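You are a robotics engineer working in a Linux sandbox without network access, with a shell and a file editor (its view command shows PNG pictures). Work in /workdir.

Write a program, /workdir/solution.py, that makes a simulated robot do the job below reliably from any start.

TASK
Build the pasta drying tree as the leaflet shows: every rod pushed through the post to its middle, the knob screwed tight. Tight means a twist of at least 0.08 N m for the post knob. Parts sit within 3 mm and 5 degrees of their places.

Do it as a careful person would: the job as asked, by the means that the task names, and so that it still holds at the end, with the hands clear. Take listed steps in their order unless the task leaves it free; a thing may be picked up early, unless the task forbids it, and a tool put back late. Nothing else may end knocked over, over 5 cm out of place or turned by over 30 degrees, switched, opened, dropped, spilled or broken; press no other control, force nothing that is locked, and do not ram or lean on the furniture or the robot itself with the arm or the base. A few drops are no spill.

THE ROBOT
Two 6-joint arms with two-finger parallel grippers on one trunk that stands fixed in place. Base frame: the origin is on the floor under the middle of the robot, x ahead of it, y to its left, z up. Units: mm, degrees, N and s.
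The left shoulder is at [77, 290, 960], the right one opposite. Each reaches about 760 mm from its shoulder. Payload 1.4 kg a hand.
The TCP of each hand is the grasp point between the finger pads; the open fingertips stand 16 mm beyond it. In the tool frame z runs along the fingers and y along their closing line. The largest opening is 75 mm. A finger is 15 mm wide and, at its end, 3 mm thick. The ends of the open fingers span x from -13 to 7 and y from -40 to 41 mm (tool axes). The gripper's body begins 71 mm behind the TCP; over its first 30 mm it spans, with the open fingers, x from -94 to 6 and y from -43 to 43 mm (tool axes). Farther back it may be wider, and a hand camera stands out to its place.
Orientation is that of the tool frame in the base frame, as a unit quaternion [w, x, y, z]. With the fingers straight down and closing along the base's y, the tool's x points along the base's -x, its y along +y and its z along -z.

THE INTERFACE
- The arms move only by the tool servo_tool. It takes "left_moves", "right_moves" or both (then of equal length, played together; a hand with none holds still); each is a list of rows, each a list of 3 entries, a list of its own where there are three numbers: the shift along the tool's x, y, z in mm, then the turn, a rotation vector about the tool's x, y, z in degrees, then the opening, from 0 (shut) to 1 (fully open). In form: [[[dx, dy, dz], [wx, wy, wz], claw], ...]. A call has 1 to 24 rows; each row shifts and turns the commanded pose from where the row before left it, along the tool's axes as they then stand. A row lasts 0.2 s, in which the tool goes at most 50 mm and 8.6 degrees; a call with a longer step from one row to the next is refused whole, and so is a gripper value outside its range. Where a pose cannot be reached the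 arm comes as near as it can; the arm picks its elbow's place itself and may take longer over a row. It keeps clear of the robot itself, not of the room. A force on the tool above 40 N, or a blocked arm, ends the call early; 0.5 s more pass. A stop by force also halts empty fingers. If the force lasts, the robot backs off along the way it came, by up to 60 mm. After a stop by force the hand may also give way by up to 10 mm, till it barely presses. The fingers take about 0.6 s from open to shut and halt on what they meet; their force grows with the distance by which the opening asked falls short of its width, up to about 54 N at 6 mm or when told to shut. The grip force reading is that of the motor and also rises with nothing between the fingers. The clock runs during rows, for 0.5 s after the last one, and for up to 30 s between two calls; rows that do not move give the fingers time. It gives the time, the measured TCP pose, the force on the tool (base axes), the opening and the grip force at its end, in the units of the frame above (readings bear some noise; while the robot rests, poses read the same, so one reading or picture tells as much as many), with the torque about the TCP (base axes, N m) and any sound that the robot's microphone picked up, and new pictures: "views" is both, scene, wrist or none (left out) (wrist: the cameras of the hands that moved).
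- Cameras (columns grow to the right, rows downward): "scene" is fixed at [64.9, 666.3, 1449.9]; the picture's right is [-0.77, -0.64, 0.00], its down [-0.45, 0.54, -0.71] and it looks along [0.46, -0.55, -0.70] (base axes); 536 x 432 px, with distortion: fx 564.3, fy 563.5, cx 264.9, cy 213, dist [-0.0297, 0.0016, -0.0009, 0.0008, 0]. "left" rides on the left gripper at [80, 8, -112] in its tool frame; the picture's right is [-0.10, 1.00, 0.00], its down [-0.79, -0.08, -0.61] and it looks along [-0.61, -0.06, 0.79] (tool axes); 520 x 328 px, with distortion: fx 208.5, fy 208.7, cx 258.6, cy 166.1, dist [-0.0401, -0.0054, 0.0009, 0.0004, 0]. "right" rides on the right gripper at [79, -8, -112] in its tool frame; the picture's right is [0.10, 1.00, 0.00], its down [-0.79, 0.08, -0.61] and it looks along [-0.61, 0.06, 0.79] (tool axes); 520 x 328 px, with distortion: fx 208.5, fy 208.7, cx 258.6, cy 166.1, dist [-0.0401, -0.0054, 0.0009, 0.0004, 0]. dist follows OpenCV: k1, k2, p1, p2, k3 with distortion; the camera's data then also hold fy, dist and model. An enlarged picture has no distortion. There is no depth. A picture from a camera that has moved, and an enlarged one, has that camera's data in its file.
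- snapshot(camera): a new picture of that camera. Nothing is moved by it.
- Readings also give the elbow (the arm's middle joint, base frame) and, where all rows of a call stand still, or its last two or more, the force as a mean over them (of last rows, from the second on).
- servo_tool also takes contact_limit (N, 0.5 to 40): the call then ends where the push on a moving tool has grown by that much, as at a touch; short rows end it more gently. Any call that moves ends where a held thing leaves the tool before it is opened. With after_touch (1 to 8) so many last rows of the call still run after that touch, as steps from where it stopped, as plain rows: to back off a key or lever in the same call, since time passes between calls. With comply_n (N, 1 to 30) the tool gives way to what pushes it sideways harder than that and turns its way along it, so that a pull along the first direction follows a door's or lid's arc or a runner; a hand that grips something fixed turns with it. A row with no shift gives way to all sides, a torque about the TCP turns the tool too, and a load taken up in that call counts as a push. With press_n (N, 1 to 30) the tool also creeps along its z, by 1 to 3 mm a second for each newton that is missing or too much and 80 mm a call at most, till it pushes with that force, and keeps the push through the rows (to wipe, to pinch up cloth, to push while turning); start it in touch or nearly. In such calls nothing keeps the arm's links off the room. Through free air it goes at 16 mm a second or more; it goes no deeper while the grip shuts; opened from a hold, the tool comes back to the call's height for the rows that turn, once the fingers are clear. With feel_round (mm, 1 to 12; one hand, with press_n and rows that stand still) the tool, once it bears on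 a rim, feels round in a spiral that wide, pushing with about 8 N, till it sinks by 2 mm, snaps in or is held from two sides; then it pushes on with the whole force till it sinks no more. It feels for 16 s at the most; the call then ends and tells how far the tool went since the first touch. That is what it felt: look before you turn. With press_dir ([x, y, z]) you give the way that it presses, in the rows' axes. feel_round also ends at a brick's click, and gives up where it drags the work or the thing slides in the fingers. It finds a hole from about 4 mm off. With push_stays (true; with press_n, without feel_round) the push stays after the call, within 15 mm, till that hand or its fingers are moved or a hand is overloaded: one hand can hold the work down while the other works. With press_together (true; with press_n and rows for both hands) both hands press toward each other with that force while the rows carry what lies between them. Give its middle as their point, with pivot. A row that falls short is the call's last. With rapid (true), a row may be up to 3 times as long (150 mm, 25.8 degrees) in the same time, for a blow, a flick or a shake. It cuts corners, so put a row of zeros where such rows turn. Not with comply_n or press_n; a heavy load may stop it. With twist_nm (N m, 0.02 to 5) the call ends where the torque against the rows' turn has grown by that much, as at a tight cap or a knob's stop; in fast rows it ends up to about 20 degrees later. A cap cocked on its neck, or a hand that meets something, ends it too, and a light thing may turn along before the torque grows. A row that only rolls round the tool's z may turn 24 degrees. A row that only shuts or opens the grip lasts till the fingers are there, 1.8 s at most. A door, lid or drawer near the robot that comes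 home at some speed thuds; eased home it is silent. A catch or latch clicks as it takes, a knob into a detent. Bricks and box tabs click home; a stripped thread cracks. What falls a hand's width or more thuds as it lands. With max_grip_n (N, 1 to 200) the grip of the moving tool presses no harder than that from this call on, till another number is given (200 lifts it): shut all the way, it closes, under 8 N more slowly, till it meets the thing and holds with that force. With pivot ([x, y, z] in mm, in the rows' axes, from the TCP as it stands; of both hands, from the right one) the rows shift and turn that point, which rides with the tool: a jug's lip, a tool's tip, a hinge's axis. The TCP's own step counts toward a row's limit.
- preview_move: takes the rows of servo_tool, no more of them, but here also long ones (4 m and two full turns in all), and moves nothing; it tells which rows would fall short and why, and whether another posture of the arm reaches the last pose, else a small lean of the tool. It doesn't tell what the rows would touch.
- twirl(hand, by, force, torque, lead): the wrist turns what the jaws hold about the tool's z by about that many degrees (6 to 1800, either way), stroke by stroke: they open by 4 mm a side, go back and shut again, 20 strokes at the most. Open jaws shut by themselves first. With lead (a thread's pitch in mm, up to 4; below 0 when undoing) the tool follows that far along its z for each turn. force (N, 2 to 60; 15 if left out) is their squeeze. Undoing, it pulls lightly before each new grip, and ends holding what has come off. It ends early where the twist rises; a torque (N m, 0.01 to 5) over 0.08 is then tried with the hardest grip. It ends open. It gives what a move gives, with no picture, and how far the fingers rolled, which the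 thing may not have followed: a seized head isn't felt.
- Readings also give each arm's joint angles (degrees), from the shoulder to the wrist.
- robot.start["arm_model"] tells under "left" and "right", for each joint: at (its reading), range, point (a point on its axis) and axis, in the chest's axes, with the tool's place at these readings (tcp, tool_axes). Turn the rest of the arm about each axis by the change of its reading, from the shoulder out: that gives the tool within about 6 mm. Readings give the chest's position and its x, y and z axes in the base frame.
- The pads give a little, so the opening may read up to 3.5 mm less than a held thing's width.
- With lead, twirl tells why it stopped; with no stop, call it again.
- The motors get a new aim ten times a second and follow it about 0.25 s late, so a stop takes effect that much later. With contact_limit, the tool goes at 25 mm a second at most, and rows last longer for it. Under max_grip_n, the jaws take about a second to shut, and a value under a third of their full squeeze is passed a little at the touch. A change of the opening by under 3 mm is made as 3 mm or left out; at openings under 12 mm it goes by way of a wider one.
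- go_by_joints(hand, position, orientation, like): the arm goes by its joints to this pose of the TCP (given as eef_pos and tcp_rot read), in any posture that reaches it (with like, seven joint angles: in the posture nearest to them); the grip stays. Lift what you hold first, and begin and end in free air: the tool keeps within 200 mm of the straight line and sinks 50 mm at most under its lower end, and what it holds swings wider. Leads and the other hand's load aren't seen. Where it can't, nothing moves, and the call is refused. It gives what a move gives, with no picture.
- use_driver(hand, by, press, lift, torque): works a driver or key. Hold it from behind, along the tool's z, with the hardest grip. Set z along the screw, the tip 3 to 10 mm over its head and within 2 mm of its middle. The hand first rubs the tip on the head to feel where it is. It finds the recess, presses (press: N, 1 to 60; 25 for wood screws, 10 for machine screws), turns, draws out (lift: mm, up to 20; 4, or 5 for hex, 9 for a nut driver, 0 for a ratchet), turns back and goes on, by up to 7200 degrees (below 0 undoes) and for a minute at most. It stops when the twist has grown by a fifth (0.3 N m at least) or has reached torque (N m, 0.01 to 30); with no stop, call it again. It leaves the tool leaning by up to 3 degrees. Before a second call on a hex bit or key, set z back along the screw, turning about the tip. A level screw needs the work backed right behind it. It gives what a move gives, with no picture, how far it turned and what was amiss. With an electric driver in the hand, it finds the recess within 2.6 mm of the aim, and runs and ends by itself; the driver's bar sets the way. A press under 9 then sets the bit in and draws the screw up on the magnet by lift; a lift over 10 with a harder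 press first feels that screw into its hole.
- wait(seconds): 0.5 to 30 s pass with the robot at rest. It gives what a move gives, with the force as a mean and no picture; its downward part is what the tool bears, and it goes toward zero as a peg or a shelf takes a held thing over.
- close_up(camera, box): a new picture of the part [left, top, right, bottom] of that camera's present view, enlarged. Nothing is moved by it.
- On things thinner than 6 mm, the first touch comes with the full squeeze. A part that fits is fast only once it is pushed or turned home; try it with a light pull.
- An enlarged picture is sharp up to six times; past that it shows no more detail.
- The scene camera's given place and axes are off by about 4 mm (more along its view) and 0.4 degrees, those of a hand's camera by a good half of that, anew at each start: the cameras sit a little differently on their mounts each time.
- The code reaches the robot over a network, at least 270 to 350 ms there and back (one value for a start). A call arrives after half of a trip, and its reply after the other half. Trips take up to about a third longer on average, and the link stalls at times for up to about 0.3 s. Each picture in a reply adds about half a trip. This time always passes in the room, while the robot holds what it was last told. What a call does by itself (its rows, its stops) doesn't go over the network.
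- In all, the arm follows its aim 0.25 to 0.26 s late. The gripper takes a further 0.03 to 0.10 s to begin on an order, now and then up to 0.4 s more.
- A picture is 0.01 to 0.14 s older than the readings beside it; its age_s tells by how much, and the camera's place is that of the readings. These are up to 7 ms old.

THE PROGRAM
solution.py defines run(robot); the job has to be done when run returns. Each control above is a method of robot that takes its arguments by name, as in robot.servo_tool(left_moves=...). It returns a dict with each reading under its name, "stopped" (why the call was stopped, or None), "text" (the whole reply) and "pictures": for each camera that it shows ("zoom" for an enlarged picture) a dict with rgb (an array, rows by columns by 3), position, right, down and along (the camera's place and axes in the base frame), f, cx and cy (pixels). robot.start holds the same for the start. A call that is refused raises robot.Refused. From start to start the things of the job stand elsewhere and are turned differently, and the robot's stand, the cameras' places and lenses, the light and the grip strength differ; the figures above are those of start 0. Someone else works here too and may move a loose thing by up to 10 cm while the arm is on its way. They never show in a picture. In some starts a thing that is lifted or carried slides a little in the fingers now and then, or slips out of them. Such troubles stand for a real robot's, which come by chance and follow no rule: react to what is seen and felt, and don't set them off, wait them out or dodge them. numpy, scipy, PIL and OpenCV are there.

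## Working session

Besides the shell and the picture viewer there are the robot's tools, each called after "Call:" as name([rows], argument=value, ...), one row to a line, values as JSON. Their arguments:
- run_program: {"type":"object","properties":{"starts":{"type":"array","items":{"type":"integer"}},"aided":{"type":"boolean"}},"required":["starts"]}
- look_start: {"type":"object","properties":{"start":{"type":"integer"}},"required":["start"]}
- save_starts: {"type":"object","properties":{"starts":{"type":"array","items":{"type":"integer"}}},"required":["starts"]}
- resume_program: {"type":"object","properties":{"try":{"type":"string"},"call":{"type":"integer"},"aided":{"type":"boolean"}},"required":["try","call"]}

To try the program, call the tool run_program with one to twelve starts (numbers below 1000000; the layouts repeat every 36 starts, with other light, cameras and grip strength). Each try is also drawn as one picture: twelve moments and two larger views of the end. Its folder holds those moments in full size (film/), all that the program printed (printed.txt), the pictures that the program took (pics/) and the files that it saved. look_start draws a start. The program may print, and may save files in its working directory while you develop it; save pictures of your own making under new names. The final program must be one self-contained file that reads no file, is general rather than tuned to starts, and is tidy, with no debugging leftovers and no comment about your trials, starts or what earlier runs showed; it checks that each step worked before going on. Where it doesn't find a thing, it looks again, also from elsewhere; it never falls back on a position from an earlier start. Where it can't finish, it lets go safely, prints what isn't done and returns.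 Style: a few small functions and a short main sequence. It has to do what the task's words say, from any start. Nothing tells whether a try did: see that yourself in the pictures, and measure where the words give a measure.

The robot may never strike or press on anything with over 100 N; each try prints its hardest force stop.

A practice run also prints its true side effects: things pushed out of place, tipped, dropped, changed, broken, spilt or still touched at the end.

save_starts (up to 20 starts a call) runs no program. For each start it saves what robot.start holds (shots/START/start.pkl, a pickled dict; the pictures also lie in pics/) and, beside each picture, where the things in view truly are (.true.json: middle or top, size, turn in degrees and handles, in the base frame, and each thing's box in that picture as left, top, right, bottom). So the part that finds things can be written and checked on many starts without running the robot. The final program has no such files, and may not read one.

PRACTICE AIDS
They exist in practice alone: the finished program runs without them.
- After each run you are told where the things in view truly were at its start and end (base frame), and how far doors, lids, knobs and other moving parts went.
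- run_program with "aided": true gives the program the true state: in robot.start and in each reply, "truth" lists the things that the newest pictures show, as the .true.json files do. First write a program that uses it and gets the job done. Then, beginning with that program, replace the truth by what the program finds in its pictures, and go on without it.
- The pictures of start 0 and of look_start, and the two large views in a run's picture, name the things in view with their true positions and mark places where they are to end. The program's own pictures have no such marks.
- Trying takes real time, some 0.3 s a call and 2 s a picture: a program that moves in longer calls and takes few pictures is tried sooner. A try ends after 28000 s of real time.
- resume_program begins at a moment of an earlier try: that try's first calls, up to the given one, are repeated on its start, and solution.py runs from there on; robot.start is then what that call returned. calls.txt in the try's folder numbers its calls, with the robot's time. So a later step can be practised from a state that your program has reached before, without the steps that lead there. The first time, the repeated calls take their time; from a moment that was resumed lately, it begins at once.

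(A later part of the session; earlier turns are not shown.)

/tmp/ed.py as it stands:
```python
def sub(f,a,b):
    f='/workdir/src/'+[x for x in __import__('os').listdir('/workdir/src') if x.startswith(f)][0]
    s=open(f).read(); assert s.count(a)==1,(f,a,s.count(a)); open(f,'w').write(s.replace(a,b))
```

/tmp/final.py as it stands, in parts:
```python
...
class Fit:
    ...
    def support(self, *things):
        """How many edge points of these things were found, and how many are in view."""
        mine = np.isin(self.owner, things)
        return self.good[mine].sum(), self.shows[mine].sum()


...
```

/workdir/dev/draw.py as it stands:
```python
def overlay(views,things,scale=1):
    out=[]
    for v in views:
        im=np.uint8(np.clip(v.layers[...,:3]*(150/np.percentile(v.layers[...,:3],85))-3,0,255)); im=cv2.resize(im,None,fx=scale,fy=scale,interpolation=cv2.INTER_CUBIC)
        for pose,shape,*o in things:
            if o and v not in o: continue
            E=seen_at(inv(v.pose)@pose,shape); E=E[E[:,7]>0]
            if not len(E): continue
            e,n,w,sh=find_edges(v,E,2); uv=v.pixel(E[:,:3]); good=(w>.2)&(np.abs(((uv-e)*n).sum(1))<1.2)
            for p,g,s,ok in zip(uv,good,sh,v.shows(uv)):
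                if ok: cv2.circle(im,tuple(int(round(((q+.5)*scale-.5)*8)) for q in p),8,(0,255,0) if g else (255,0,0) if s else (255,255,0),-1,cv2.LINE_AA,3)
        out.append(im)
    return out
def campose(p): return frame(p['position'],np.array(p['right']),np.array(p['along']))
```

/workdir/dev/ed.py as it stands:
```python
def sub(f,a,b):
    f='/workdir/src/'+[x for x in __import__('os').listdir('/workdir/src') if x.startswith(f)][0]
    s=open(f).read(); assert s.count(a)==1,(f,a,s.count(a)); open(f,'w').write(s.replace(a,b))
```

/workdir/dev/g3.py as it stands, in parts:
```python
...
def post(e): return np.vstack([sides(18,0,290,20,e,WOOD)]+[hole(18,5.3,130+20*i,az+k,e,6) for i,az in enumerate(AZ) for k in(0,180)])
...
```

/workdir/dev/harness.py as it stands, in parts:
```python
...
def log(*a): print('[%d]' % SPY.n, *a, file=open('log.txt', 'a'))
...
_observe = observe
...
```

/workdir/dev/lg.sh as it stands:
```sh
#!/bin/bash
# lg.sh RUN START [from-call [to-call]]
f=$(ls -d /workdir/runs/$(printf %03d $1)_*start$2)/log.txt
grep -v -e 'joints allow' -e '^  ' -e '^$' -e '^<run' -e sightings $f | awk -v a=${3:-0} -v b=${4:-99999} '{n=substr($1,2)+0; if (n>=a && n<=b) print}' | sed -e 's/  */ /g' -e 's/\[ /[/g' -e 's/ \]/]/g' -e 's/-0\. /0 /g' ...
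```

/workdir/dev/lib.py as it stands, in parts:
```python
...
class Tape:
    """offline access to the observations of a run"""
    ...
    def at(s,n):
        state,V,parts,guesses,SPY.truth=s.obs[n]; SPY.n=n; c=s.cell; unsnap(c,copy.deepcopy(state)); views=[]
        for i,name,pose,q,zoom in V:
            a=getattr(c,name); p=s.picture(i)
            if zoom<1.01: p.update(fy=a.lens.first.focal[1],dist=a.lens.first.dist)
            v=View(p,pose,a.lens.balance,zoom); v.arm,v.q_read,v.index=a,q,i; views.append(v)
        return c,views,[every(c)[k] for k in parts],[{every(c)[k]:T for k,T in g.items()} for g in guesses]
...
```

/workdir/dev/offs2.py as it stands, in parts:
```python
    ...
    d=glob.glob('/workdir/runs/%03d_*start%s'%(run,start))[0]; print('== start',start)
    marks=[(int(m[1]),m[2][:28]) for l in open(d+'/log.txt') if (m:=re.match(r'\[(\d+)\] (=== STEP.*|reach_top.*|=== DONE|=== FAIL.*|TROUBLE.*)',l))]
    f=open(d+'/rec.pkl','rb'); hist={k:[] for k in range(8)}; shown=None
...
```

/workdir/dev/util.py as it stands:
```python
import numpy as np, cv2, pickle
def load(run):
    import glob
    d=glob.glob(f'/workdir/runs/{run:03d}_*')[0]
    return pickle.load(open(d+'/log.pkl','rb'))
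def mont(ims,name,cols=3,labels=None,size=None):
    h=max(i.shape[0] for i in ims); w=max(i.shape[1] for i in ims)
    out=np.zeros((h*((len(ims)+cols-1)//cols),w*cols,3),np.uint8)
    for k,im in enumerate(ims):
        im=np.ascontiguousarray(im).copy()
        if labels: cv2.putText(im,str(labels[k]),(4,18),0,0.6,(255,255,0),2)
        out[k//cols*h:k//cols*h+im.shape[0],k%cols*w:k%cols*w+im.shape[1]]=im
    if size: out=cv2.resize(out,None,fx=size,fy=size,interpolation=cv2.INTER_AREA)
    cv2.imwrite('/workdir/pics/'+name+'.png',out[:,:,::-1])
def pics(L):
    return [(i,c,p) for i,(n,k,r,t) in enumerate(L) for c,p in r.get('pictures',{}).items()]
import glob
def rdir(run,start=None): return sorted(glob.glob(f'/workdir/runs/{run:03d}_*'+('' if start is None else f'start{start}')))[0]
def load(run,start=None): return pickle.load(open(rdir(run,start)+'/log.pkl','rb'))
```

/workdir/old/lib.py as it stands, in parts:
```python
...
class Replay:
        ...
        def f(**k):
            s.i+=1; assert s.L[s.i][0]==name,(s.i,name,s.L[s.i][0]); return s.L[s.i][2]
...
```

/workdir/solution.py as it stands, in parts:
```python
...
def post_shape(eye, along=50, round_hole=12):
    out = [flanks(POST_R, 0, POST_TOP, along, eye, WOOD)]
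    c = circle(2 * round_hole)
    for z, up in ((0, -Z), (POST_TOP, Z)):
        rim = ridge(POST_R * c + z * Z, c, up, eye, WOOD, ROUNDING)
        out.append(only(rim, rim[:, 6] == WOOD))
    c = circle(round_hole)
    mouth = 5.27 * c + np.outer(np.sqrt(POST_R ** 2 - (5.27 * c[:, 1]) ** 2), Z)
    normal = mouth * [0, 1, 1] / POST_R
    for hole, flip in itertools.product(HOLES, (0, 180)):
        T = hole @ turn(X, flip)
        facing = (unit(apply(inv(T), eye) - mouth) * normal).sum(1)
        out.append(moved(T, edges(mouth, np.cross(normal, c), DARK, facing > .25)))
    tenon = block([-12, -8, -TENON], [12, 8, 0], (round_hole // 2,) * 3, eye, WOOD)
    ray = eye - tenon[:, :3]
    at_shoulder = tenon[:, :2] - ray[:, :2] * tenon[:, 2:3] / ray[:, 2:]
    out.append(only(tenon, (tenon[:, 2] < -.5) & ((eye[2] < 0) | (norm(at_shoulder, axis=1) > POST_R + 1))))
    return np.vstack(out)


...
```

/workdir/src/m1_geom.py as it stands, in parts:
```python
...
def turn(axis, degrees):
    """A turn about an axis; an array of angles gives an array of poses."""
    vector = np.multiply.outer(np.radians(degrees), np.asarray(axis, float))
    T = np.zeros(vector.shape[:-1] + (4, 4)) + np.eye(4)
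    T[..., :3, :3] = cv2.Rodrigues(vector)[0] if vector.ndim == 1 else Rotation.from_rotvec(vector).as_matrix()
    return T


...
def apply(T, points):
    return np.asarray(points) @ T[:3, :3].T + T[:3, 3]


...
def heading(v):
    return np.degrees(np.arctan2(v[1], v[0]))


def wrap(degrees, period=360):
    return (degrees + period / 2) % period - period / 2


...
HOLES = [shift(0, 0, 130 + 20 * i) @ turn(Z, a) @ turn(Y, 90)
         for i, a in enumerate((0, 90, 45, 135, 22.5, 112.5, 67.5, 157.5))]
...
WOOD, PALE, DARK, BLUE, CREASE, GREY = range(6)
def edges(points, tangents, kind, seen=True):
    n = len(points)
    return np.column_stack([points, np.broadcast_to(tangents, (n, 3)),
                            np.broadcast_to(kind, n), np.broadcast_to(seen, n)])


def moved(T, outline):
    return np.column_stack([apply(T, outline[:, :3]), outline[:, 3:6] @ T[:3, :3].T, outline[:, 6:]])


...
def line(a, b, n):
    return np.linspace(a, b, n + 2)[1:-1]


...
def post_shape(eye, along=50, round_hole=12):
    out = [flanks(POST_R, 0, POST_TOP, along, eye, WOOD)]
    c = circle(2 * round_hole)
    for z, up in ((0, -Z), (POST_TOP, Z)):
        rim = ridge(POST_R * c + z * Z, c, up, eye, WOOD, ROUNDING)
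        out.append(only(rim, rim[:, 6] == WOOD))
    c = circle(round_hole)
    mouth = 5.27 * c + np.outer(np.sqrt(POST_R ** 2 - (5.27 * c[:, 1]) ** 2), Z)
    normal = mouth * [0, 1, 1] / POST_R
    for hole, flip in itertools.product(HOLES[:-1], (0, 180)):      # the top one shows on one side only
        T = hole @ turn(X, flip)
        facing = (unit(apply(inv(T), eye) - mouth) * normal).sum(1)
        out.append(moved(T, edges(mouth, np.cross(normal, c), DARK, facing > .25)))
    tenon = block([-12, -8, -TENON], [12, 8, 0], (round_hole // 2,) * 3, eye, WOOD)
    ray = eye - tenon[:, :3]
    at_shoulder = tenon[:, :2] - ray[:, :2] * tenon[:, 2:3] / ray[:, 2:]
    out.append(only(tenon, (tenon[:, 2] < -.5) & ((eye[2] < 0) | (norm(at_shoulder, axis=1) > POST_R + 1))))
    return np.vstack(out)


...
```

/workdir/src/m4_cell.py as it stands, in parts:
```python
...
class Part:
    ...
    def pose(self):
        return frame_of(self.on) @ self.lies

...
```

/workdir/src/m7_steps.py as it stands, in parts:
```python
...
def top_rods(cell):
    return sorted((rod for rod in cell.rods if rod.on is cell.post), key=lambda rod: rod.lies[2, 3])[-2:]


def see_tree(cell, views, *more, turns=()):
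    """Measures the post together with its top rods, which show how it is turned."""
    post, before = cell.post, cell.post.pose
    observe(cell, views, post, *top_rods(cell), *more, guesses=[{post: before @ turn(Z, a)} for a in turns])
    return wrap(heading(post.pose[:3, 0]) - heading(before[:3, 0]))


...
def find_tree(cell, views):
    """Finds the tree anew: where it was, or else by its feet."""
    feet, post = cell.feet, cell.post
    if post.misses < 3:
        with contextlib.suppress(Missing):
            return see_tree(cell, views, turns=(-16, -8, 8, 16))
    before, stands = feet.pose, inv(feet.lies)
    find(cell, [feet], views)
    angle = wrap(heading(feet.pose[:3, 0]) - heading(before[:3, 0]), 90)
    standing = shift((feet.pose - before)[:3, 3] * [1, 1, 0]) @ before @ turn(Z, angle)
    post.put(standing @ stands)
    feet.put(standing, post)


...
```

```bash
cd /workdir; cat > /tmp/p.py <<'E'
exec(open('/workdir/dev/ed.py').read())
sub('m7','''    if post.misses < 3:
        with contextlib.suppress(Missing):
            return see_tree(cell, views, turns=(-16, -8, 8, 16))
''','''    with contextlib.suppress(Missing):
        return see_tree(cell, views, turns=(-16, -8, 8, 16))
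''')
E
python3 /tmp/p.py; cat > /tmp/a.py <<'E'
exec(open('/workdir/dev/lib.py').read())
def noted(views,fit,start,scores): noted.s=' '.join('%d/%d'%fit.support(k) for k in range(len(fit.pairs))); noted.n=len(scores)
for s in sys.argv[1:]:
    t=Tape(49,s); prev=None; row=[]
    for n in sorted(t.obs):
        state,V,parts,guesses,tr=t.obs[n]
        held=len(parts)==2 and parts[0]==2 and 4<=parts[1]<12 and isinstance(state[1][parts[1]][1],str) and len(V)==3
        first=held and prev==[parts[1]]; prev=parts
        if not first: continue
        res=[]
        for also in (0,1):
            c,views,P,g=t.at(n); y=[x['yaw'] for x in SPY.truth if x['name']=='drilled post'][0]
            y0=wrap(heading(c.post.pose[:3,0])-y,180); t0=time.time()
            try: _observe(c,views,P[0],*(top_rods(c) if also else []),P[1]); res.append('%.1f(%d,%.0fs)'%(wrap(heading(c.post.pose[:3,0])-y,180),noted.n,time.time()-t0))
            except Missing as e: res.append('MISS %s %s'%(e.part.name,noted.s))
        row.append('%.1f>'%y0+'|'.join(res))
    print(s,'  '.join(row),flush=True)
E
(python3 /tmp/a.py 108 110 112 113 115 118 > /tmp/o1 2>&1 &  python3 /tmp/a.py 119 121 122 123 125 127 > /tmp/o2 2>&1; wait); cat /tmp/o1 /tmp/o2 | cut -c1-330
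```

```text
108 0.4>0.5(19,1s)|0.3(4,0s)  0.3>0.1(1,0s)|0.2(1,0s)  0.1>-0.1(1,0s)|-0.4(1,1s)  0.6>0.3(1,0s)|0.2(25,5s)  0.5>0.5(1,0s)|0.6(1,1s)  0.7>-0.2(1,0s)|-0.1(1,0s)  0.2>-0.3(1,0s)|0.1(1,0s)  0.8>0.8(1,0s)|0.6(1,1s)
110 0.4>-0.3(1,0s)|-0.3(1,0s)  0.6>-0.1(1,0s)|-0.1(1,0s)  -0.5>-0.2(1,0s)|-0.1(1,0s)  0.8>0.4(1,0s)|0.6(1,1s)  0.8>-0.3(1,0s)|-0.4(1,0s)  -0.3>-0.0(1,0s)|-0.0(1,1s)  0.2>0.0(1,0s)|-0.2(1,1s)  -0.5>-0.5(1,0s)|-0.2(1,1s)
112 -1.0>-0.3(1,0s)|-0.3(1,0s)  0.3>0.2(1,0s)|0.4(1,0s)  -0.5>-0.5(1,0s)|-0.4(1,0s)  -0.5>-0.7(25,2s)|-0.1(25,7s)  -0.5>-0.4(25,2s)|0.0(25,7s)  -0.8>0.2(1,0s)|0.1(1,1s)  -0.4>-0.0(1,0s)|0.0(1,1s)  -1.3>-0.8(1,0s)|-1.2(1,1s)  0.1>0.1(1,0s)|-0.2(25,8s)
113 0.2>0.2(1,0s)|0.2(1,0s)  0.3>-0.3(1,0s)|-0.3(1,0s)  -0.6>-0.5(5,0s)|-0.5(2,0s)  0.5>0.3(1,0s)|0.5(1,1s)  1.4>0.2(2,0s)|0.1(2,2s)  -0.0>0.3(1,0s)|1.0(1,0s)  0.8>0.6(1,0s)|0.6(1,1s)  1.5>1.5(1,0s)|0.5(1,1s)
115 0.5>0.1(1,0s)|0.1(1,0s)  -0.1>-0.1(1,0s)|-0.1(1,0s)  -1.6>-0.7(1,0s)|-0.5(1,0s)  -0.4>-0.2(1,0s)|-0.2(1,0s)  -0.3>-0.2(1,0s)|-0.2(1,1s)  -0.5>-0.3(1,0s)|-0.3(1,1s)  0.5>0.5(1,0s)|0.2(1,1s)  -0.6>-0.6(1,0s)|-0.2(1,0s)
118 -0.4>-0.3(1,0s)|-0.3(1,0s)  -0.3>-0.4(1,0s)|-0.2(1,0s)  -0.5>-0.1(2,0s)|-0.0(2,1s)  -0.0>0.1(1,0s)|0.2(1,0s)  0.4>-0.0(1,0s)|-0.2(1,1s)  0.5>0.4(1,0s)|0.3(1,1s)  -0.8>-0.8(1,0s)|-0.7(1,1s)  0.2>0.2(1,0s)|-0.1(1,0s)
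119 -0.0>0.0(1,0s)|0.0(1,0s)  0.4>0.1(1,0s)|0.1(1,0s)  0.8>0.0(1,0s)|0.1(1,1s)  -0.2>-0.1(1,0s)|0.0(1,0s)  -0.1>-0.3(1,0s)|-0.4(1,1s)  0.3>0.1(1,0s)|0.4(1,1s)  0.2>0.0(1,0s)|0.7(1,1s)  1.8>1.8(1,0s)|0.1(1,1s)
121 -0.3>-0.1(1,0s)|-0.1(1,0s)  -0.9>-0.7(1,0s)|-0.8(1,0s)  -0.4>-0.3(1,0s)|-0.4(1,1s)  -0.2>0.1(2,0s)|-0.0(4,1s)  0.0>0.1(1,0s)|-0.5(2,1s)  -1.4>-0.1(1,0s)|-0.6(1,0s)  -0.5>11.1(25,2s)|-0.1(25,5s)  68.1>MISS post 11/54 73/138 7/139 108/153|MISS post 16/54 10/90 6/53 74/138 11/135 4/180 25/175 105/125
122 0.1>0.1(1,0s)|0.1(1,0s)  -0.1>-0.0(1,0s)|0.0(1,0s)  -0.4>0.1(1,0s)|-0.0(1,0s)  -0.6>-0.7(2,0s)|-0.8(3,1s)  -0.8>-0.6(1,0s)|-0.7(1,1s)  -0.2>-0.6(1,0s)|-0.4(1,1s)  -1.7>-1.7(2,0s)|-1.6(3,1s)  -0.4>-0.4(1,0s)|-0.6(1,2s)
123 -0.5>0.5(1,0s)|0.5(1,0s)  0.3>0.2(2,0s)|0.2(2,0s)  0.2>-0.1(1,0s)|0.1(1,1s)  -0.9>-0.0(1,0s)|-0.1(25,8s)  0.1>0.2(1,0s)|0.1(1,0s)  0.3>0.3(1,0s)|0.0(1,0s)  -0.6>-0.2(1,0s)|0.1(1,0s)  0.4>0.4(25,1s)|-0.4(25,7s)
125 0.5>0.1(1,0s)|0.1(1,0s)  0.2>0.3(1,0s)|0.2(1,0s)  -0.4>-0.0(1,0s)|-0.2(1,0s)  0.7>0.3(1,0s)|0.3(1,1s)  0.6>0.2(1,0s)|0.0(1,2s)  0.2>0.4(1,0s)|0.4(1,0s)  0.7>0.1(1,0s)|0.1(1,0s)  -0.1>-0.1(1,0s)|-0.3(1,0s)
127 -0.5>0.1(2,0s)|0.1(3,0s)  -0.1>0.1(1,0s)|0.1(1,0s)  -0.2>-0.1(1,0s)|-0.2(1,1s)  -0.4>-0.5(1,0s)|-0.6(1,1s)  0.7>0.0(1,0s)|0.1(1,1s)  0.0>0.1(1,0s)|0.5(1,1s)  -0.6>-0.6(1,0s)|-0.4(1,0s)  -1.1>-1.1(1,0s)|-0.8(1,0s)
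```

```bash
cd /workdir; cat > /tmp/a.py <<'E'
exec(open('/workdir/dev/lib.py').read())
def show(name,views,things): show.ims.append(np.hstack(overlay(views[:2],things,1.5)))
show.ims=[]
t=Tape(49,121)
for n in (914,921):
    c,views,P,g=t.at(n)
    try: _observe(c,views,*P)
    except Missing: print('miss')
cv2.imwrite('/tmp/v.jpg',np.vstack(show.ims)[:,:,::-1])
E
python3 /tmp/a.py | cut -c1-300; grep -n "def find_edges" -A42 src/m2*.py | cut -d- -f2- | cut -c1-150
```

```text
[914]   obs left [-0.1 -2.6  0.5  0.1 -0.1  0.1] right [-0.7 -0.5 -1.3 -0.   1.1  0.3] post [ 1.1  1.6  0.  -0.   0.  13.4] rod [ 3.9 -0.7  0.2  0.9 -0.1  0.5] 40/94 50/142 107/116 128/177 [118, 85, 121, 123, 116, 48, 118, 118, 52, 52, 44, 100, 58, 56, 66, 117]
[921]   obs left [ 0.  -0.6  0.1 -0.  -0.   0.1] right [ 0. -0.  0. -0.  0.  0.] post [-0.1 -0.2  0.  -0.   0.   6.2] rod [ 0.4  0.1 -0.2 -0.2 -0.3 -0.1] 26/29 84/138 112/120 88/102 [139]
112:def find_edges(view, outline, reach):
    """For each outline point: the likeliest edge across it, the normal, a weight, and if it shows."""
    uv = view.pixel(outline[:, :3])
    tangent = unit(view.pixel(outline[:, :3] + .1 * outline[:, 3:6]) - uv)
    normal = tangent[:, ::-1] * [-1, 1]
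    steps = np.arange(-int(1.4 * reach) - 4, int(1.4 * reach) + 5.)
    across = uv[:, None] + steps[:, None] * normal[:, None]
    c = sum(view.sample(across + k * tangent[:, None]) for k in (-1.5, 0, 1.5)) / 3
    c, grey = c[..., :3], c[..., 3]
    slope, steps = norm(c[:, 4:-2] - c[:, 2:-4], axis=2), steps[3:-3]
    warm, red, light = np.log([c[..., 0] / c[..., 2], c[..., 0] / c[..., 1], c.mean(2)])
    inner, outer = warm[:, 1:-5], warm[:, 5:-1]
    darker, paler, clear = light[:, 5:-1] - light[:, 1:-5], red[:, 5:-1] - red[:, 1:-5], 1 - grey[:, 6:]
    likely = np.choose(outline[:, 6:7].astype(int), [
        ramp(inner, -.15, .2) * ramp(inner - outer + np.abs(darker), 0, .15) * clear,
        ramp(inner, 0, .2) * ramp(np.max([inner - outer, -darker, 2 * paler], 0), 0, .2) * clear,
        ramp(darker, .1, .4) * ramp(np.maximum(inner, outer), .1, .3),
        ramp(-inner, .1, .25) * ramp(outer - inner, .1, .4),
        .5 * ramp(np.minimum(inner, outer), .2, .4),
        grey[:, :-6] * clear])
    inside = (outline[:, 7] > 0) & (outline[:, 2] > 20) & view.shows(uv)
    peak = (slope >= np.roll(slope, 1, 1)) & (slope > np.roll(slope, -1, 1))
    score = peak * np.sqrt(slope) * likely * inside[:, None]
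    middle, width = (common_shift(score, steps, normal, reach)[:, None], reach / 2) if reach > 4 else (0, reach)
    score = (score * np.exp(-.5 * ((steps - middle) / width) ** 2))[:, 1:-1]
    rows, best = np.arange(len(uv)), score.argmax(1) + 1
    a, b, c = (slope[rows, best + k] for k in (-1, 0, 1))
    offset = steps[best] + np.clip(.5 * (a - c) / np.minimum(a - 2 * b + c, -1e-6), -.5, .5)
    offset += GAMMA_BIAS * np.tanh(darker[rows, best])
    near = slice(len(steps) // 2, len(steps) // 2 + 7)
    hidden = (grey[:, near].max(1) > .7) | (light[:, near].max(1) < np.log(40))
    weight = ramp(b * likely[rows, best], 4, 20) * (score.max(1) > 0)
    return uv + offset[:, None] * normal, normal, weight, inside & ~hidden


class Fit:
    """Parameters x that lay the things of a model on the edges in some views.

    model(x) lists (pose, shape) pairs, or (pose, shape, view, ...) for what only some views show.
    x is drawn to zero with the given spread; reaches say how far edges are sought in each round.
    """

    def __init__(self, views, model, spread, reaches, first=0):
```

View /tmp/v.jpg

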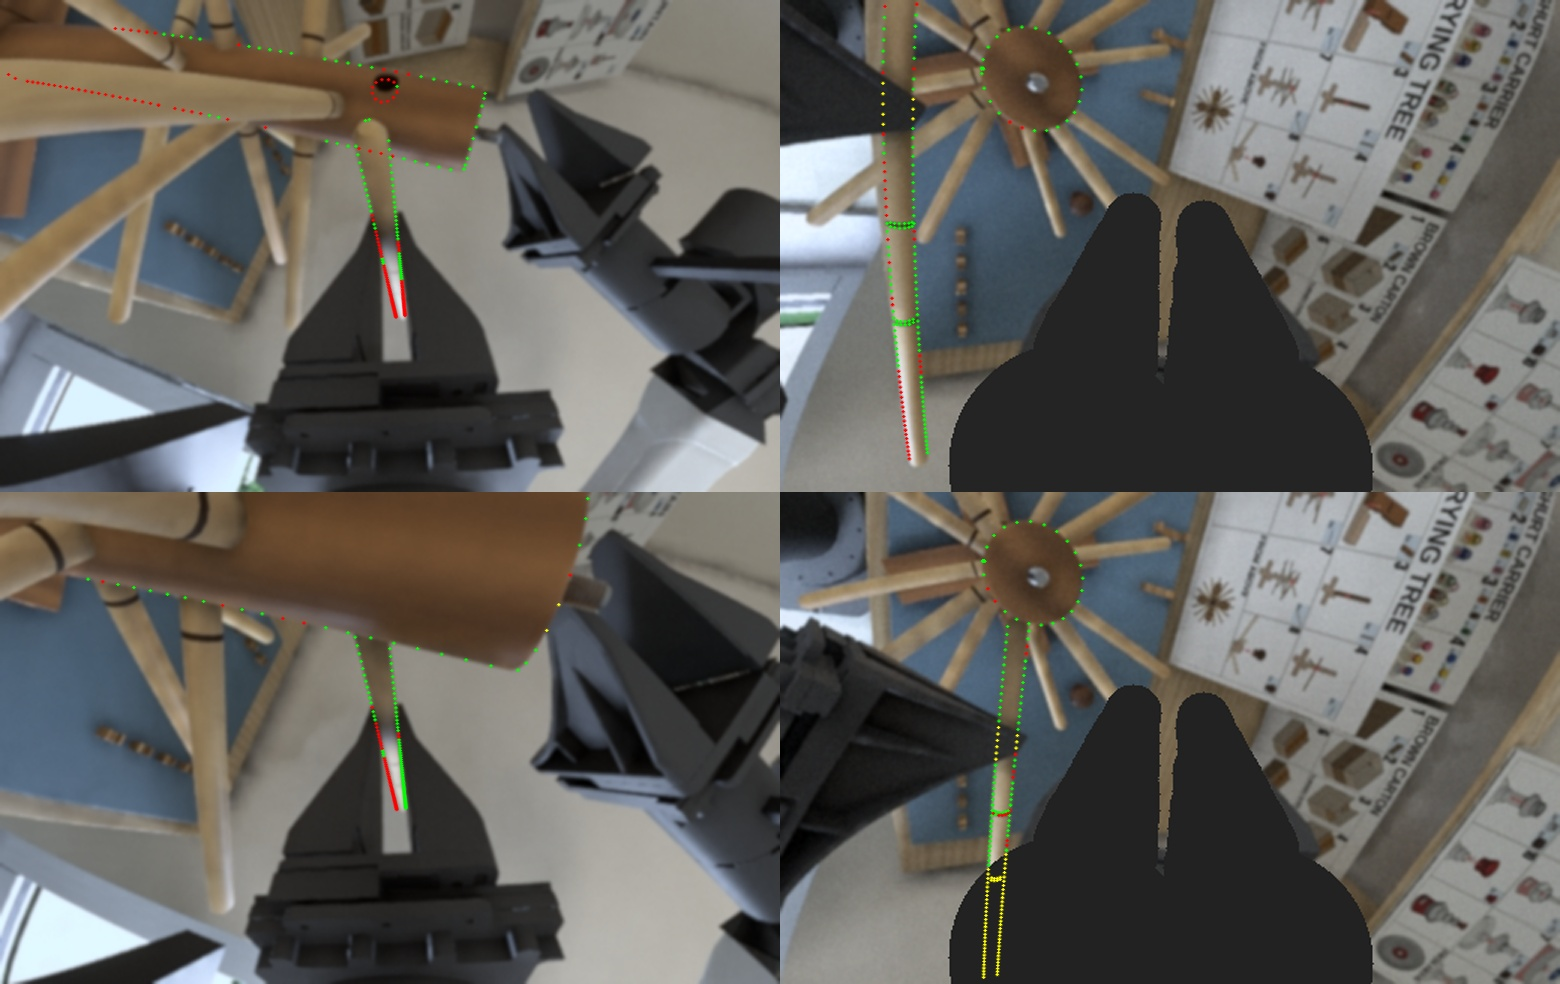

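```bash
cd /workdir; grep -n "^def flanks" -A16 src/m1*.py | cut -d- -f2- | cut -c1-150; grep -n "^def seen_at" -A8 src/m*.py | cut -d- -f2- | cut -c1-150; grep -n "^def edges" -A8 src/m1*.py | cut -d- -f2- | cut -c1-150;  grep -n "flanks(" src/*.py | cut -c1-170; cat > /tmp/a.py <<'E'
exec(open('/workdir/dev/lib.py').read())
t=Tape(49,121)
for n in (914,921):
    c,views,P,g=t.at(n)
    print(apply(inv(c.post.pose),views[1].pose[:3,3]))
E
python3 /tmp/a.py
```

```text
165:def flanks(r, z0, z1, n, eye, kind):
    """The two sides of a cylinder along z."""
    spread = np.degrees(np.arccos(min(1, r / norm(eye[:2]))))
    feet = [(s, r * turn(Z, heading(eye) + s * spread)[:3, 0]) for s in (1, -1)]
    return np.vstack([edges(line(p + z0 * Z, p + z1 * Z, n), s * Z, kind) for s, p in feet])


def block(low, high, counts, eye, kind):
    corner, out = np.array([low, high], float), []
    for (k, i, j), a, b in itertools.product(((0, 1, 2), (1, 2, 0), (2, 0, 1)), (0, 1), (0, 1)):
        ends = corner.copy()
        ends[:, i], ends[:, j] = corner[a, i], corner[b, j]
        out.append(ridge(line(*ends, counts[k]), np.eye(3)[i] * (2 * a - 1),
                         np.eye(3)[j] * (2 * b - 1), eye, kind, ROUNDING))
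    return np.vstack(out)


src/m1_geom.py:142:def seen_at(T, shape):
143-    """The outline of a shape that has the pose T in the eye's frame."""
144-    return moved(T, shape(inv(T)[:3, 3]))
145-
146-
147-def line(a, b, n):
148-    return np.linspace(a, b, n + 2)[1:-1]
149-
150-
132:def edges(points, tangents, kind, seen=True):
    n = len(points)
    return np.column_stack([points, np.broadcast_to(tangents, (n, 3)),
                            np.broadcast_to(kind, n), np.broadcast_to(seen, n)])


def moved(T, outline):
    return np.column_stack([apply(T, outline[:, :3]), outline[:, 3:6] @ T[:3, :3].T, outline[:, 6:]])

src/m1_geom.py:165:def flanks(r, z0, z1, n, eye, kind):
src/m1_geom.py:275:    out = [flanks(POST_R, 0, POST_TOP, along, eye, WOOD)]
src/m1_geom.py:296:    c, out = circle(max(6, along // 4)), [flanks(ROD_R, 2 - ROD_END, ROD_END - 2, along, eye, PALE)]
[-12.4  10.3 428.9]
[-16.2   6.9 430.6]
```

```bash
cd /workdir; sed -n 127,140p src/m1_geom.py; grep -n "^def only" -A3 src/m1*.py; grep -n "\[:, 7\]" src/*.py | cut -c1-170
```

```text
# An outline is a table with a row for each edge point: place, tangent (anticlockwise
# round the thing as the eye sees it), the kind of edge, and whether the eye can see it.
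WOOD, PALE, DARK, BLUE, CREASE, GREY = range(6)


def edges(points, tangents, kind, seen=True):
    n = len(points)
    return np.column_stack([points, np.broadcast_to(tangents, (n, 3)),
                            np.broadcast_to(kind, n), np.broadcast_to(seen, n)])


def moved(T, outline):
    return np.column_stack([apply(T, outline[:, :3]), outline[:, 3:6] @ T[:3, :3].T, outline[:, 6:]])

182:def only(outline, keep):
183-    outline[:, 7] *= keep
184-    return outline
185-
src/m1_geom.py:183:    outline[:, 7] *= keep
src/m2_vision.py:132:    inside = (outline[:, 7] > 0) & (outline[:, 2] > 20) & view.shows(uv)
src/m2_vision.py:179:            keep = (outline[:, 7] > 0) & (outline[:, 2] > 20) & view.shows(view.pixel(outline[:, :3]))
src/m5_see.py:45:        outline = outline[outline[:, 7] > 0]
```

```bash
cd /workdir; cat > /tmp/p.py <<'E'
exec(open('/workdir/dev/ed.py').read())
sub('m1','''    for hole, flip in itertools.product(HOLES[:-1], (0, 180)):      # the top one shows on one side only
''','''    for hole, flip in itertools.product(HOLES, (0, 180)):
''')
sub('m1','''        out.append(moved(T, edges(mouth, np.cross(normal, c), DARK, facing > .25)))
''','''        sure = .5 if hole is HOLES[-1] else 1       # the top hole shows on one side only
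        out.append(moved(T, edges(mouth, np.cross(normal, c), DARK, sure * (facing > .25))))
''')
sub('m1','''the kind of edge, and whether the eye can see it.''','''the kind of edge, and whether the eye can see it (.5: perhaps).''')
sub('m1','''    """The two sides of a cylinder along z."""
    spread = np.degrees(np.arccos(min(1, r / norm(eye[:2]))))
    feet = [(s, r * turn(Z, heading(eye) + s * spread)[:3, 0]) for s in (1, -1)]
    return np.vstack([edges(line(p + z0 * Z, p + z1 * Z, n), s * Z, kind) for s, p in feet])
''','''    """The two sides of a cylinder along z, as far as they are not seen end on."""
    spread, z = np.arccos(min(1, r / norm(eye[:2]))), line(z0, z1, n)
    feet = [(s, r * turn(Z, heading(eye) + s * np.degrees(spread))[:3, 0]) for s in (1, -1)]
    seen = r * np.tan(spread) > .1 * np.abs(z - eye[2])
    return np.vstack([edges(p + np.outer(z, Z), s * Z, kind, seen) for s, p in feet])
''')
sub('m2','''weight, inside & ~hidden
''','''weight, inside & ~hidden & (outline[:, 7] == 1)
''')
E
python3 /tmp/p.py; cat > /tmp/a.py <<'E'
exec(open('/workdir/dev/lib.py').read())
def show(*a): pass
t=Tape(49,121)
for n in (914,921,927,932):
    c,views,P,g=t.at(n)
    try: _observe(c,views,*P)
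    except Missing: print('miss')
E
python3 /tmp/a.py | cut -c1-260; bash dev/lg.sh 49 112 770 840 | grep -E "offset|bound|TROUBLE|said" | cut -c1-150; echo; bash dev/lg.sh 49 119 1300 | grep -E "rod at 270|trim|STEP|moved" | cut -c1-150
```

```text
[914]   obs left [-0.3 -2.4  1.  -0.1 -0.   0.1] right [-0.1 -0.4 -1.9 -0.   0.2  0.1] post [ 1.1  1.5  0.  -0.   0.   0.1] rod [ 3.7 -0.6 -0.   0.9 -0.5  0.5] 66/79 49/142 40/48 124/178 [113, 101, 105, 82, 114, 117, 116, 116, 45, 52, 58, 108, 53, 54, 70, 117]
[921]   obs left [ 0.1 -0.5  0.  -0.1 -0.   0.1] right [-0. -0.  0. -0. -0. -0.] post [-0.1 -0.1  0.  -0.   0.  -0. ] rod [ 0.3  0.1 -0.2 -0.2 -0.3 -0.1] 25/29 83/138 42/48 89/102 [113]
[927]   obs left [ 0.1 -0.   0.3 -0.  -0.   0. ] right [ 0. -0.  0.  0.  0. -0.] post [ 0.1  0.   0.  -0.   0.  -0. ] rod [-0.1 -0.   0.2 -0.  -0.3 -0. ] 21/27 86/139 41/48 72/84 [107]
[932]   obs left [-0.4 -0.3  0.1 -0.   0.   0.1] right [ 0. -0.  0. -0. -0.  0.] post [-0.1  0.   0.  -0.   0.  -0. ] rod [ 0.1 -0.   0.2 -0.  -0.2 -0. ] 21/29 83/137 45/48 46/60 [85]
[772] offset -29.9 +- 0.28 lean 5.7 true -34.7
[772] bound
[777] offset -25.4 +- 0.25 lean 0.0 true -25.3
[781] offset -25.3 +- 0.21 lean 0.0 true -25.3
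[788] offset -25.0 +- 0.31 lean 3.5 true -28.8
[792] offset -24.0 +- 0.27 lean 6.2 true -27.9
[792] bound
[797] offset -23.5 +- 0.23 lean 0.0 true -23.1
[801] offset -23.6 +- 0.21 lean 0.0 true -23.1
[809] offset -23.6 +- 0.38 lean 4.0 true -29.2
[813] offset -23.5 +- 0.28 lean 5.9 true -27.4
[813] bound
[818] offset -22.9 +- 0.22 lean 0.0 true -23.1
[822] offset -22.9 +- 0.22 lean 0.0 true -23.1
[830] offset -22.8 +- 0.31 lean 3.1 true -25.6
[834] offset -17.4 +- 0.26 lean 5.1 true -23.1
[834] bound
[836] TROUBLE the rod is not at its middle fit_rod:2084 centre:2076

[1452] === STEP 15 centre the rods again
[1466] rod at 270 stray -1.1 +- 0.17 true -1.8
[1478] rod at 270 stray -1.1 +- 0.23 true -1.8
[1491] rod at 270 stray -1.3 +- 0.11 true -1.8
[1491] trim 170 -3.4 left 6.7 [267.4 -22.2 946 -177.5 -9.2 -23.4]
[1513] moved [0.8 1.6 3.8]
[1515] trim 250 -2.8 right 16.2 [281.6 -68.5 1026 -28.9 149.1 42.6]
[1535] moved [0.8 0.7 0.1]
[1537] trim 210 -4.5 right 9.3 [273.6 27 986 -153.5 22.6 -5]
[1553] moved [-0.4 -0.2 4.2]
[1569] rod at 270 stray -1.1 +- 0.19 true -1.7
[1583] rod at 270 stray -1.3 +- 0.22 true -1.7
[1583] trim 250 2.0 right 16.2 [277.6 -70.4 1026 -29.4 149.1 42.8]
[1602] moved [0 0.1 1.5]
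[1617] rod at 270 stray -1.5 +- 0.19 true -1.7
[1630] rod at 270 stray -1.4 +- 0.28 true -1.7
[1630] trim 250 3.3 right 16.2 [276.1 -71.7 1026 -29.5 149.1 42.8]
[1648] moved [0.4 0.2 -3.5]
[1650] trim 210 -1.8 right 10.5 [271.8 30.8 986 -153.4 23.9 -5.3]
[1664] moved [0 0 0.7]
[1679] rod at 270 stray -1.5 +- 0.16 true -1.7
[1679] === STEP 16 tighten the knob
[2083] === STEP 17 check the rods
[2095] rod at 270 stray -2.1 +- 0.15 true -3.0
[2107] rod at 270 stray -1.4 +- 0.62 true -3.0
[2107] trim 210 -3.3 left 32.5 [293.1 72.3 986 48.6 127.7 -20.1]
[2125] moved [-0.4 -0.4 2.8]
[2139] rod at 270 stray -2.2 +- 0.18 true -3.0
```

```bash
cd /workdir; cat > /tmp/a.py <<'E'
import re,glob,numpy as np
A=[]
for d in sorted(glob.glob('runs/049*')):
    if d.endswith('121'): continue
    L=open(d+'/log.txt').read()
    R=np.array(re.findall(r'\[(\d+)\] +rod at (\d+) stray (\S+) \+- (\S+) true (\S+)',L),float)
    A.append(R); last=R[R[:,0]==R[-1,0]]; last=last[np.argsort(last[:,1])]
    steps=re.findall(r'\[(\d+)\] === STEP (\d+)',L); trims=[int(n) for n in re.findall(r'\[(\d+)\] trim',L)]
    st={int(k):int(n) for n,k in steps}
    print(d[-3:],last[:,2],'true',last[:,4],'trims',[sum(st[a]<n<st.get(a+1,1e9) for n in trims) for a in (13,15,17)],re.findall(r'checkpoint 18 call (\d+) t (\S+)',L))
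A=np.vstack(A); A=A[A[:,3]<.35]
for z in range(130,271,20):
    a=A[A[:,1]==z]; e=a[:,2]-a[:,4]; print(z,len(a),e.std().round(2),np.abs(e).max().round(1),np.polyfit(a[:,2],a[:,4],1).round(2))
E
python3 /tmp/a.py
```

```text
108 [ 0.2 -0.2  0.8  1.4  0.7  0.9 -0.4  1.3] true [ 0.  -0.   1.   1.  -0.   1.3 -0.   0.9] trims [1, 0, 0] [('1620', '2646.1')]
110 [-0.2  0.5 -1.1  0.6  0.9 -0.8  1.3  0.7] true [-0.   0.  -1.2  0.   1.4 -1.4  1.   0. ] trims [0, 0, 0] [('1500', '2427.3')]
112 [ 1.4  0.1  0.  -0.9 -1.7  1.3  0.  -1.2] true [ 1.8 -0.  -0.  -1.  -1.4  1.4 -0.  -1. ] trims [2, 1, 0] [('2407', '3677.8')]
113 [-0.5 -1.3 -0.9 -0.2  0.  -0.8  0.1 -0.9] true [-0.  -1.4 -1.  -1.   0.6 -0.8  0.   0. ] trims [0, 0, 0] [('1616', '2620.4')]
115 [ 1.3 -0.6 -0.7  0.   0.7 -1.6 -1.4 -2. ] true [ 1.4 -0.9 -0.  -0.3  0.8 -1.4 -2.  -2. ] trims [0, 2, 0] [('1734', '2846.2')]
118 [-0.1  1.2  0.1  0.1  0.2  1.5 -1.8 -1.5] true [ 0.   1.4 -0.   0.  -0.   1.4 -1.  -1. ] trims [0, 1, 0] [('1632', '2529.9')]
119 [-0.4 -1.5 -1.1  0.5 -0.6 -0.2 -1.7 -2.2] true [-0.9 -0.9 -0.9  0.9 -0.7  0.  -2.  -3. ] trims [0, 6, 1] [('2139', '3387.7')]
122 [ 0.1  0.2  0.6  2.  -2.  -0.   0.7  0.5] true [ 0.   0.5  1.   2.2 -2.   0.   1.  -0. ] trims [0, 6, 0] [('1719', '2679.1')]
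123 [ 1.3  1.  -1.1 -0.3  0.1 -2.  -2.2  0.6] true [ 1.9  1.  -0.9 -0.9 -0.  -2.  -1.4 -0. ] trims [0, 3, 0] [('1798', '2792.1')]
125 [ 1.4  0.6  0.3 -0.3  0.2 -0.5  0.2 -0.6] true [ 1.3  0.9 -0.   0.   0.   0.   0.   0. ] trims [1, 0, 0] [('1663', '2647.1')]
127 [ 1.2  1.3  0.5  0.5 -0.9  1.1 -1.8 -1.7] true [ 1.4  1.4 -0.   1.  -1.4  1.4 -2.  -1.1] trims [0, 2, 0] [('1682', '2791.0')]
130 72 0.36 1.2 [ 1.05 -0.01]
150 73 0.44 1.2 [0.82 0.13]
170 75 0.36 1.0 [1.   0.16]
190 70 0.43 1.1 [0.97 0.21]
210 75 0.42 1.1 [0.94 0.1 ]
230 62 0.39 1.0 [ 1.07 -0.03]
250 75 0.44 1.0 [ 1.01 -0.05]
270 67 0.5 0.9 [ 0.94 -0.14]
```

```bash
cd /workdir; for a in "112 700 1110" "123 980 1180"; do set -- $a; echo "== $1"; bash dev/lg.sh 49 $1 $2 $3 | grep -E "offset|bound|TROUBLE|said|STEP|fingers" | sed -E 's/\+- [0-9.]+ //; s/ true.*//; s/\[[0-9]+\] //; s/offset //; s/ lean /\//; s/fingers (left|right) /F/; s/TROUBLE.*/TROUBLE/' | tr '\n' ';' | cut -c1-2500; echo; done; ls runs/049_start112 | grep -E "o07[6-9]|o08[0-3]" | tr '\n' ' '
```

```text
== 112
-87.0/5.6;bound;F28 28.1;-85.7/0.0;-85.8/-0.0;F0 11.0;-81.0/5.9;bound;F28 28.1;-80.1/-0.0;-80.3/-0.0;F0 11.0;-78.0/6.1;bound;F28 28.1;-77.5/0.0;-77.5/-0.0;F0 9.0;-76.8/6.4;bound;F28 27.8;-75.1/0.0;-75.2/-0.0;F0 10.7;-56.7/4.3;-29.9/5.7;bound;F28 27.8;-25.4/0.0;-25.3/0.0;F0 10.4;-25.0/3.5;-24.0/6.2;bound;F28 27.8;-23.5/0.0;-23.6/0.0;F0 9.0;-23.6/4.0;-23.5/5.9;bound;F28 27.8;-22.9/0.0;-22.9/0.0;F0 10.4;-22.8/3.1;-17.4/5.1;bound;F28 27.8;TROUBLE;7.4/0.0;8.5/-0.0;F0 9.3;8.3/-0.9;8.1/-1.6;8.2/-2.4;8.2/-3.1;8.8/-3.8;8.5/-4.4;bound;F28 28.1;-8.7/-0.0;-10.0/-0.0;F0 10.7;-10.5/2.0;-16.8/3.1;-18.2/4.6;-17.1/5.8;bound;F28 28.1;-16.8/0.0;-16.8/0.0;F0 10.7;-16.8/2.6;-16.7/4.2;-16.3/6.0;bound;F28 28.1;-15.7/0.0;-16.1/0.0;F0 8.7;-16.0/3.0;-15.8/4.3;-15.5/5.9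;bound;F28 27.8;-15.4/0.0;-15.5/0.0;F0 9.3;-15.5/2.4;-15.3/3.9;-15.0/5.6;bound;F28 28.4;-14.1/-0.0;-14.7/0.0;F0 11.0;-14.6/2.4;-14.5/4.0;-14.2/5.3;bound;F28 28.1;-14.2/0.0;-14.1/0.0;F0 9.6;-14.2/2.1;-14.0/3.4;-13.9/4.9;-9.4/6.4;bound;F28 28.4;-9.4/0.0;-10.6/0.0;F0 10.1;-10.6/1.2;-10.4/2.4;-10.4/3.7;-9.5/4.9;-7.9/5.4;bound;F28 27.8;TROUBLE;-4.9/0.0;-5.4/-0.0;F0 10.4;-6.5/1.0;-7.4/2.0;-6.5/3.0;

== 123
F28 28.2;-138.0/-0.0;-138.4/-0.0;F0 8.8;-125.4/4.6;bound;F28 27.8;-126.1/-0.0;-125.2/-0.0;F0 8.8;-124.7/3.5;bound;F28 27.9;-121.4/-0.0;-121.9/-0.0;F0 9.0;-96.3/3.1;-54.5/2.7;-36.2/6.1;bound;F28 27.9;-19.2/-0.0;-18.2/0.0;F0 8.8;-38.0/6.4;bound;F28 27.9;-37.9/0.0;-38.5/0.0;F0 9.4;-42.6/4.5;bound;F28 28.3;-8.8/0.0;-8.8/0.0;F0 8.8;-34.0/6.3;bound;F28 27.9;-12.7/0.0;-12.2/0.0;F0 9.4;-31.1/6.3;bound;F28 28.2;-31.0/-0.0;-31.0/0.0;F0 8.8;-29.6/3.7;2.3/1.5;F28 27.9;TROUBLE;-0.6/-0.0;-0.4/0.0;F0 8.8;F28 27.8;18.5/0.0;18.9/0.0;F0 9.2;17.8/-2.1;6.8/-2.2;0.5/-2.2;F28 28.2;0.7/-0.0;=== STEP 13 centre the rods;

o0760_obs.jpg o0768_obs.jpg o0772_obs.jpg o0777_obs.jpg o0781_obs.jpg o0788_obs.jpg o0792_obs.jpg o0797_obs.jpg o0801_obs.jpg o0809_obs.jpg o0813_obs.jpg o0818_obs.jpg o0822_obs.jpg o0830_obs.jpg o0834_obs.jpg 
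```

```bash
cd /workdir; python3 -c "
import cv2,numpy as np
a=[cv2.imread('runs/049_start112/o%04d_obs.jpg'%n) for n in (801,809,813)]
cv2.imwrite('/tmp/v.jpg',np.vstack(a))"; bash dev/lg.sh 49 112 600 700 | grep -E "fetch|joint|swing|TROUBLE|choose|fingers" | cut -c1-170;  bash dev/lg.sh 49 112 795 816 | cut -c1-210
```

```text
[611] joint [-52.3 4.4 40.3 -1.8 -10.7 1.1] [-0.8 -2.2 -0.2]
[612] TROUBLE the rod has swung in the hand fit_rod:2081 thread_rod:1981 line_up:1724
[615] choose [(21, 0)]
[615] swing back rod 12 16
[628] fetch rod left 21.3 [-13.8 -1.6 88.3 145.5 -1 105.1]
[641] joint [-55.6 4.3 51.6 -1.5 -5.5 0] [0.6 -2.1 -0.2]
[648] joint [-2 0.3 0.2 -2.5 8.8 -0.4] [1.3 -1.8 -1.2]
[654] joint [-0.7 -1 -2.1 -2.9 1.3 0] [0.9 -2.1 -0.4]
[658] joint [-0.9 -0.7 -3.2 -2.5 1.7 -0.2] [0.3 -1.8 -0.8]
[662] joint [0.8 0.7 -2.6 -2.5 1.1 0.3] [-0.1 -0.5 0.2]
[666] joint [-0.3 -0.2 3.2 -2.1 -10.4 1] [1.1 -1.9 0.7]
[671] joint [2.5 -3.8 11.2 4.1 13.3 -0.5] [0.9 -1.9 -2]
[676] joint [0.7 -7.3 25.4 2.9 0.4 -0.1] [-0.9 0.5 -0.4]
[680] joint [0.6 -7.1 26 2.2 0.3 -1.1] [0.1 -0.9 2.5]
[682] fingers left 28 27.8
[693] fingers left 0 11.0
[797] obs left [1 1.1 0.9 0 0 0.1] right [0 0 0 0 0 0] post [0.6 0.3 0 0 0 0.8] rod [0.3 -0.1 -5.7 1.2 -1.5 0] 83/87 67/77 160/182 120/175 [196, 187, 130, 91, 111, 148, 199, 197, 196, 150, 150, 147, 140, 140, 1
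[797] post true [407 5 916] y-52 t0 err [6 0 0] | rod true [405 -18 965] y-96 t67 err [5 -1 1]
[797] offset -23.5 +- 0.23 lean 0.0 true -23.1
[801] obs left [1.5 0.5 0.1 0 0 0] right [0 0 0 0 0 0] post [0 0 0 0 0 -0.1] rod [0.2 0 -0.1 0.9 -1.5 0] 71/76 70/77 160/182 128/179 [188]
[801] post true [407 5 916] y-52 t0 err [6 0 0] | rod true [405 -18 965] y-96 t67 err [5 -1 1]
[801] offset -23.6 +- 0.21 lean 0.0 true -23.1
[805] fingers left 0 9.0
[809] obs left [-2.3 -1.1 -0.8 0 0 0] right [0 0 0 0 0 0] post [0 0.2 0.1 -1.1 -0.9 0.8] rod [2 5 0.4 -4.2 1.4 -3.7] 69/70 56/75 166/192 127/182 [149, 39, 151, 149, 149, 149, 80, 48, 38, 150, 87, 37, 91, 142, 1
[809] post true [406 15 917] y-52 t4 err [5 0 0] | rod true [403 -5 969] y-95 t66 err [6 0 0]
[809] offset -23.6 +- 0.38 lean 4.0 true -29.2
[813] obs left [0.1 -0.3 -0.2 0 0 0] right [0 0 0 0 0 0] post [0.2 2.2 0.8 -2.9 -0.1 0.7] rod [0 -0.1 -0.1 0 0.4 -0.1] 67/70 49/73 175/196 152/199 [187, 52, 90, 187, 202, 202, 200, 126, 113, 202, 202, 205]
[813] post true [408 20 918] y-52 t6 err [5 1 -1] | rod true [406 3 970] y-95 t66 err [5 0 0]
[813] offset -23.5 +- 0.28 lean 5.9 true -27.4
[813] bound
[815] fingers left 28 27.8
```

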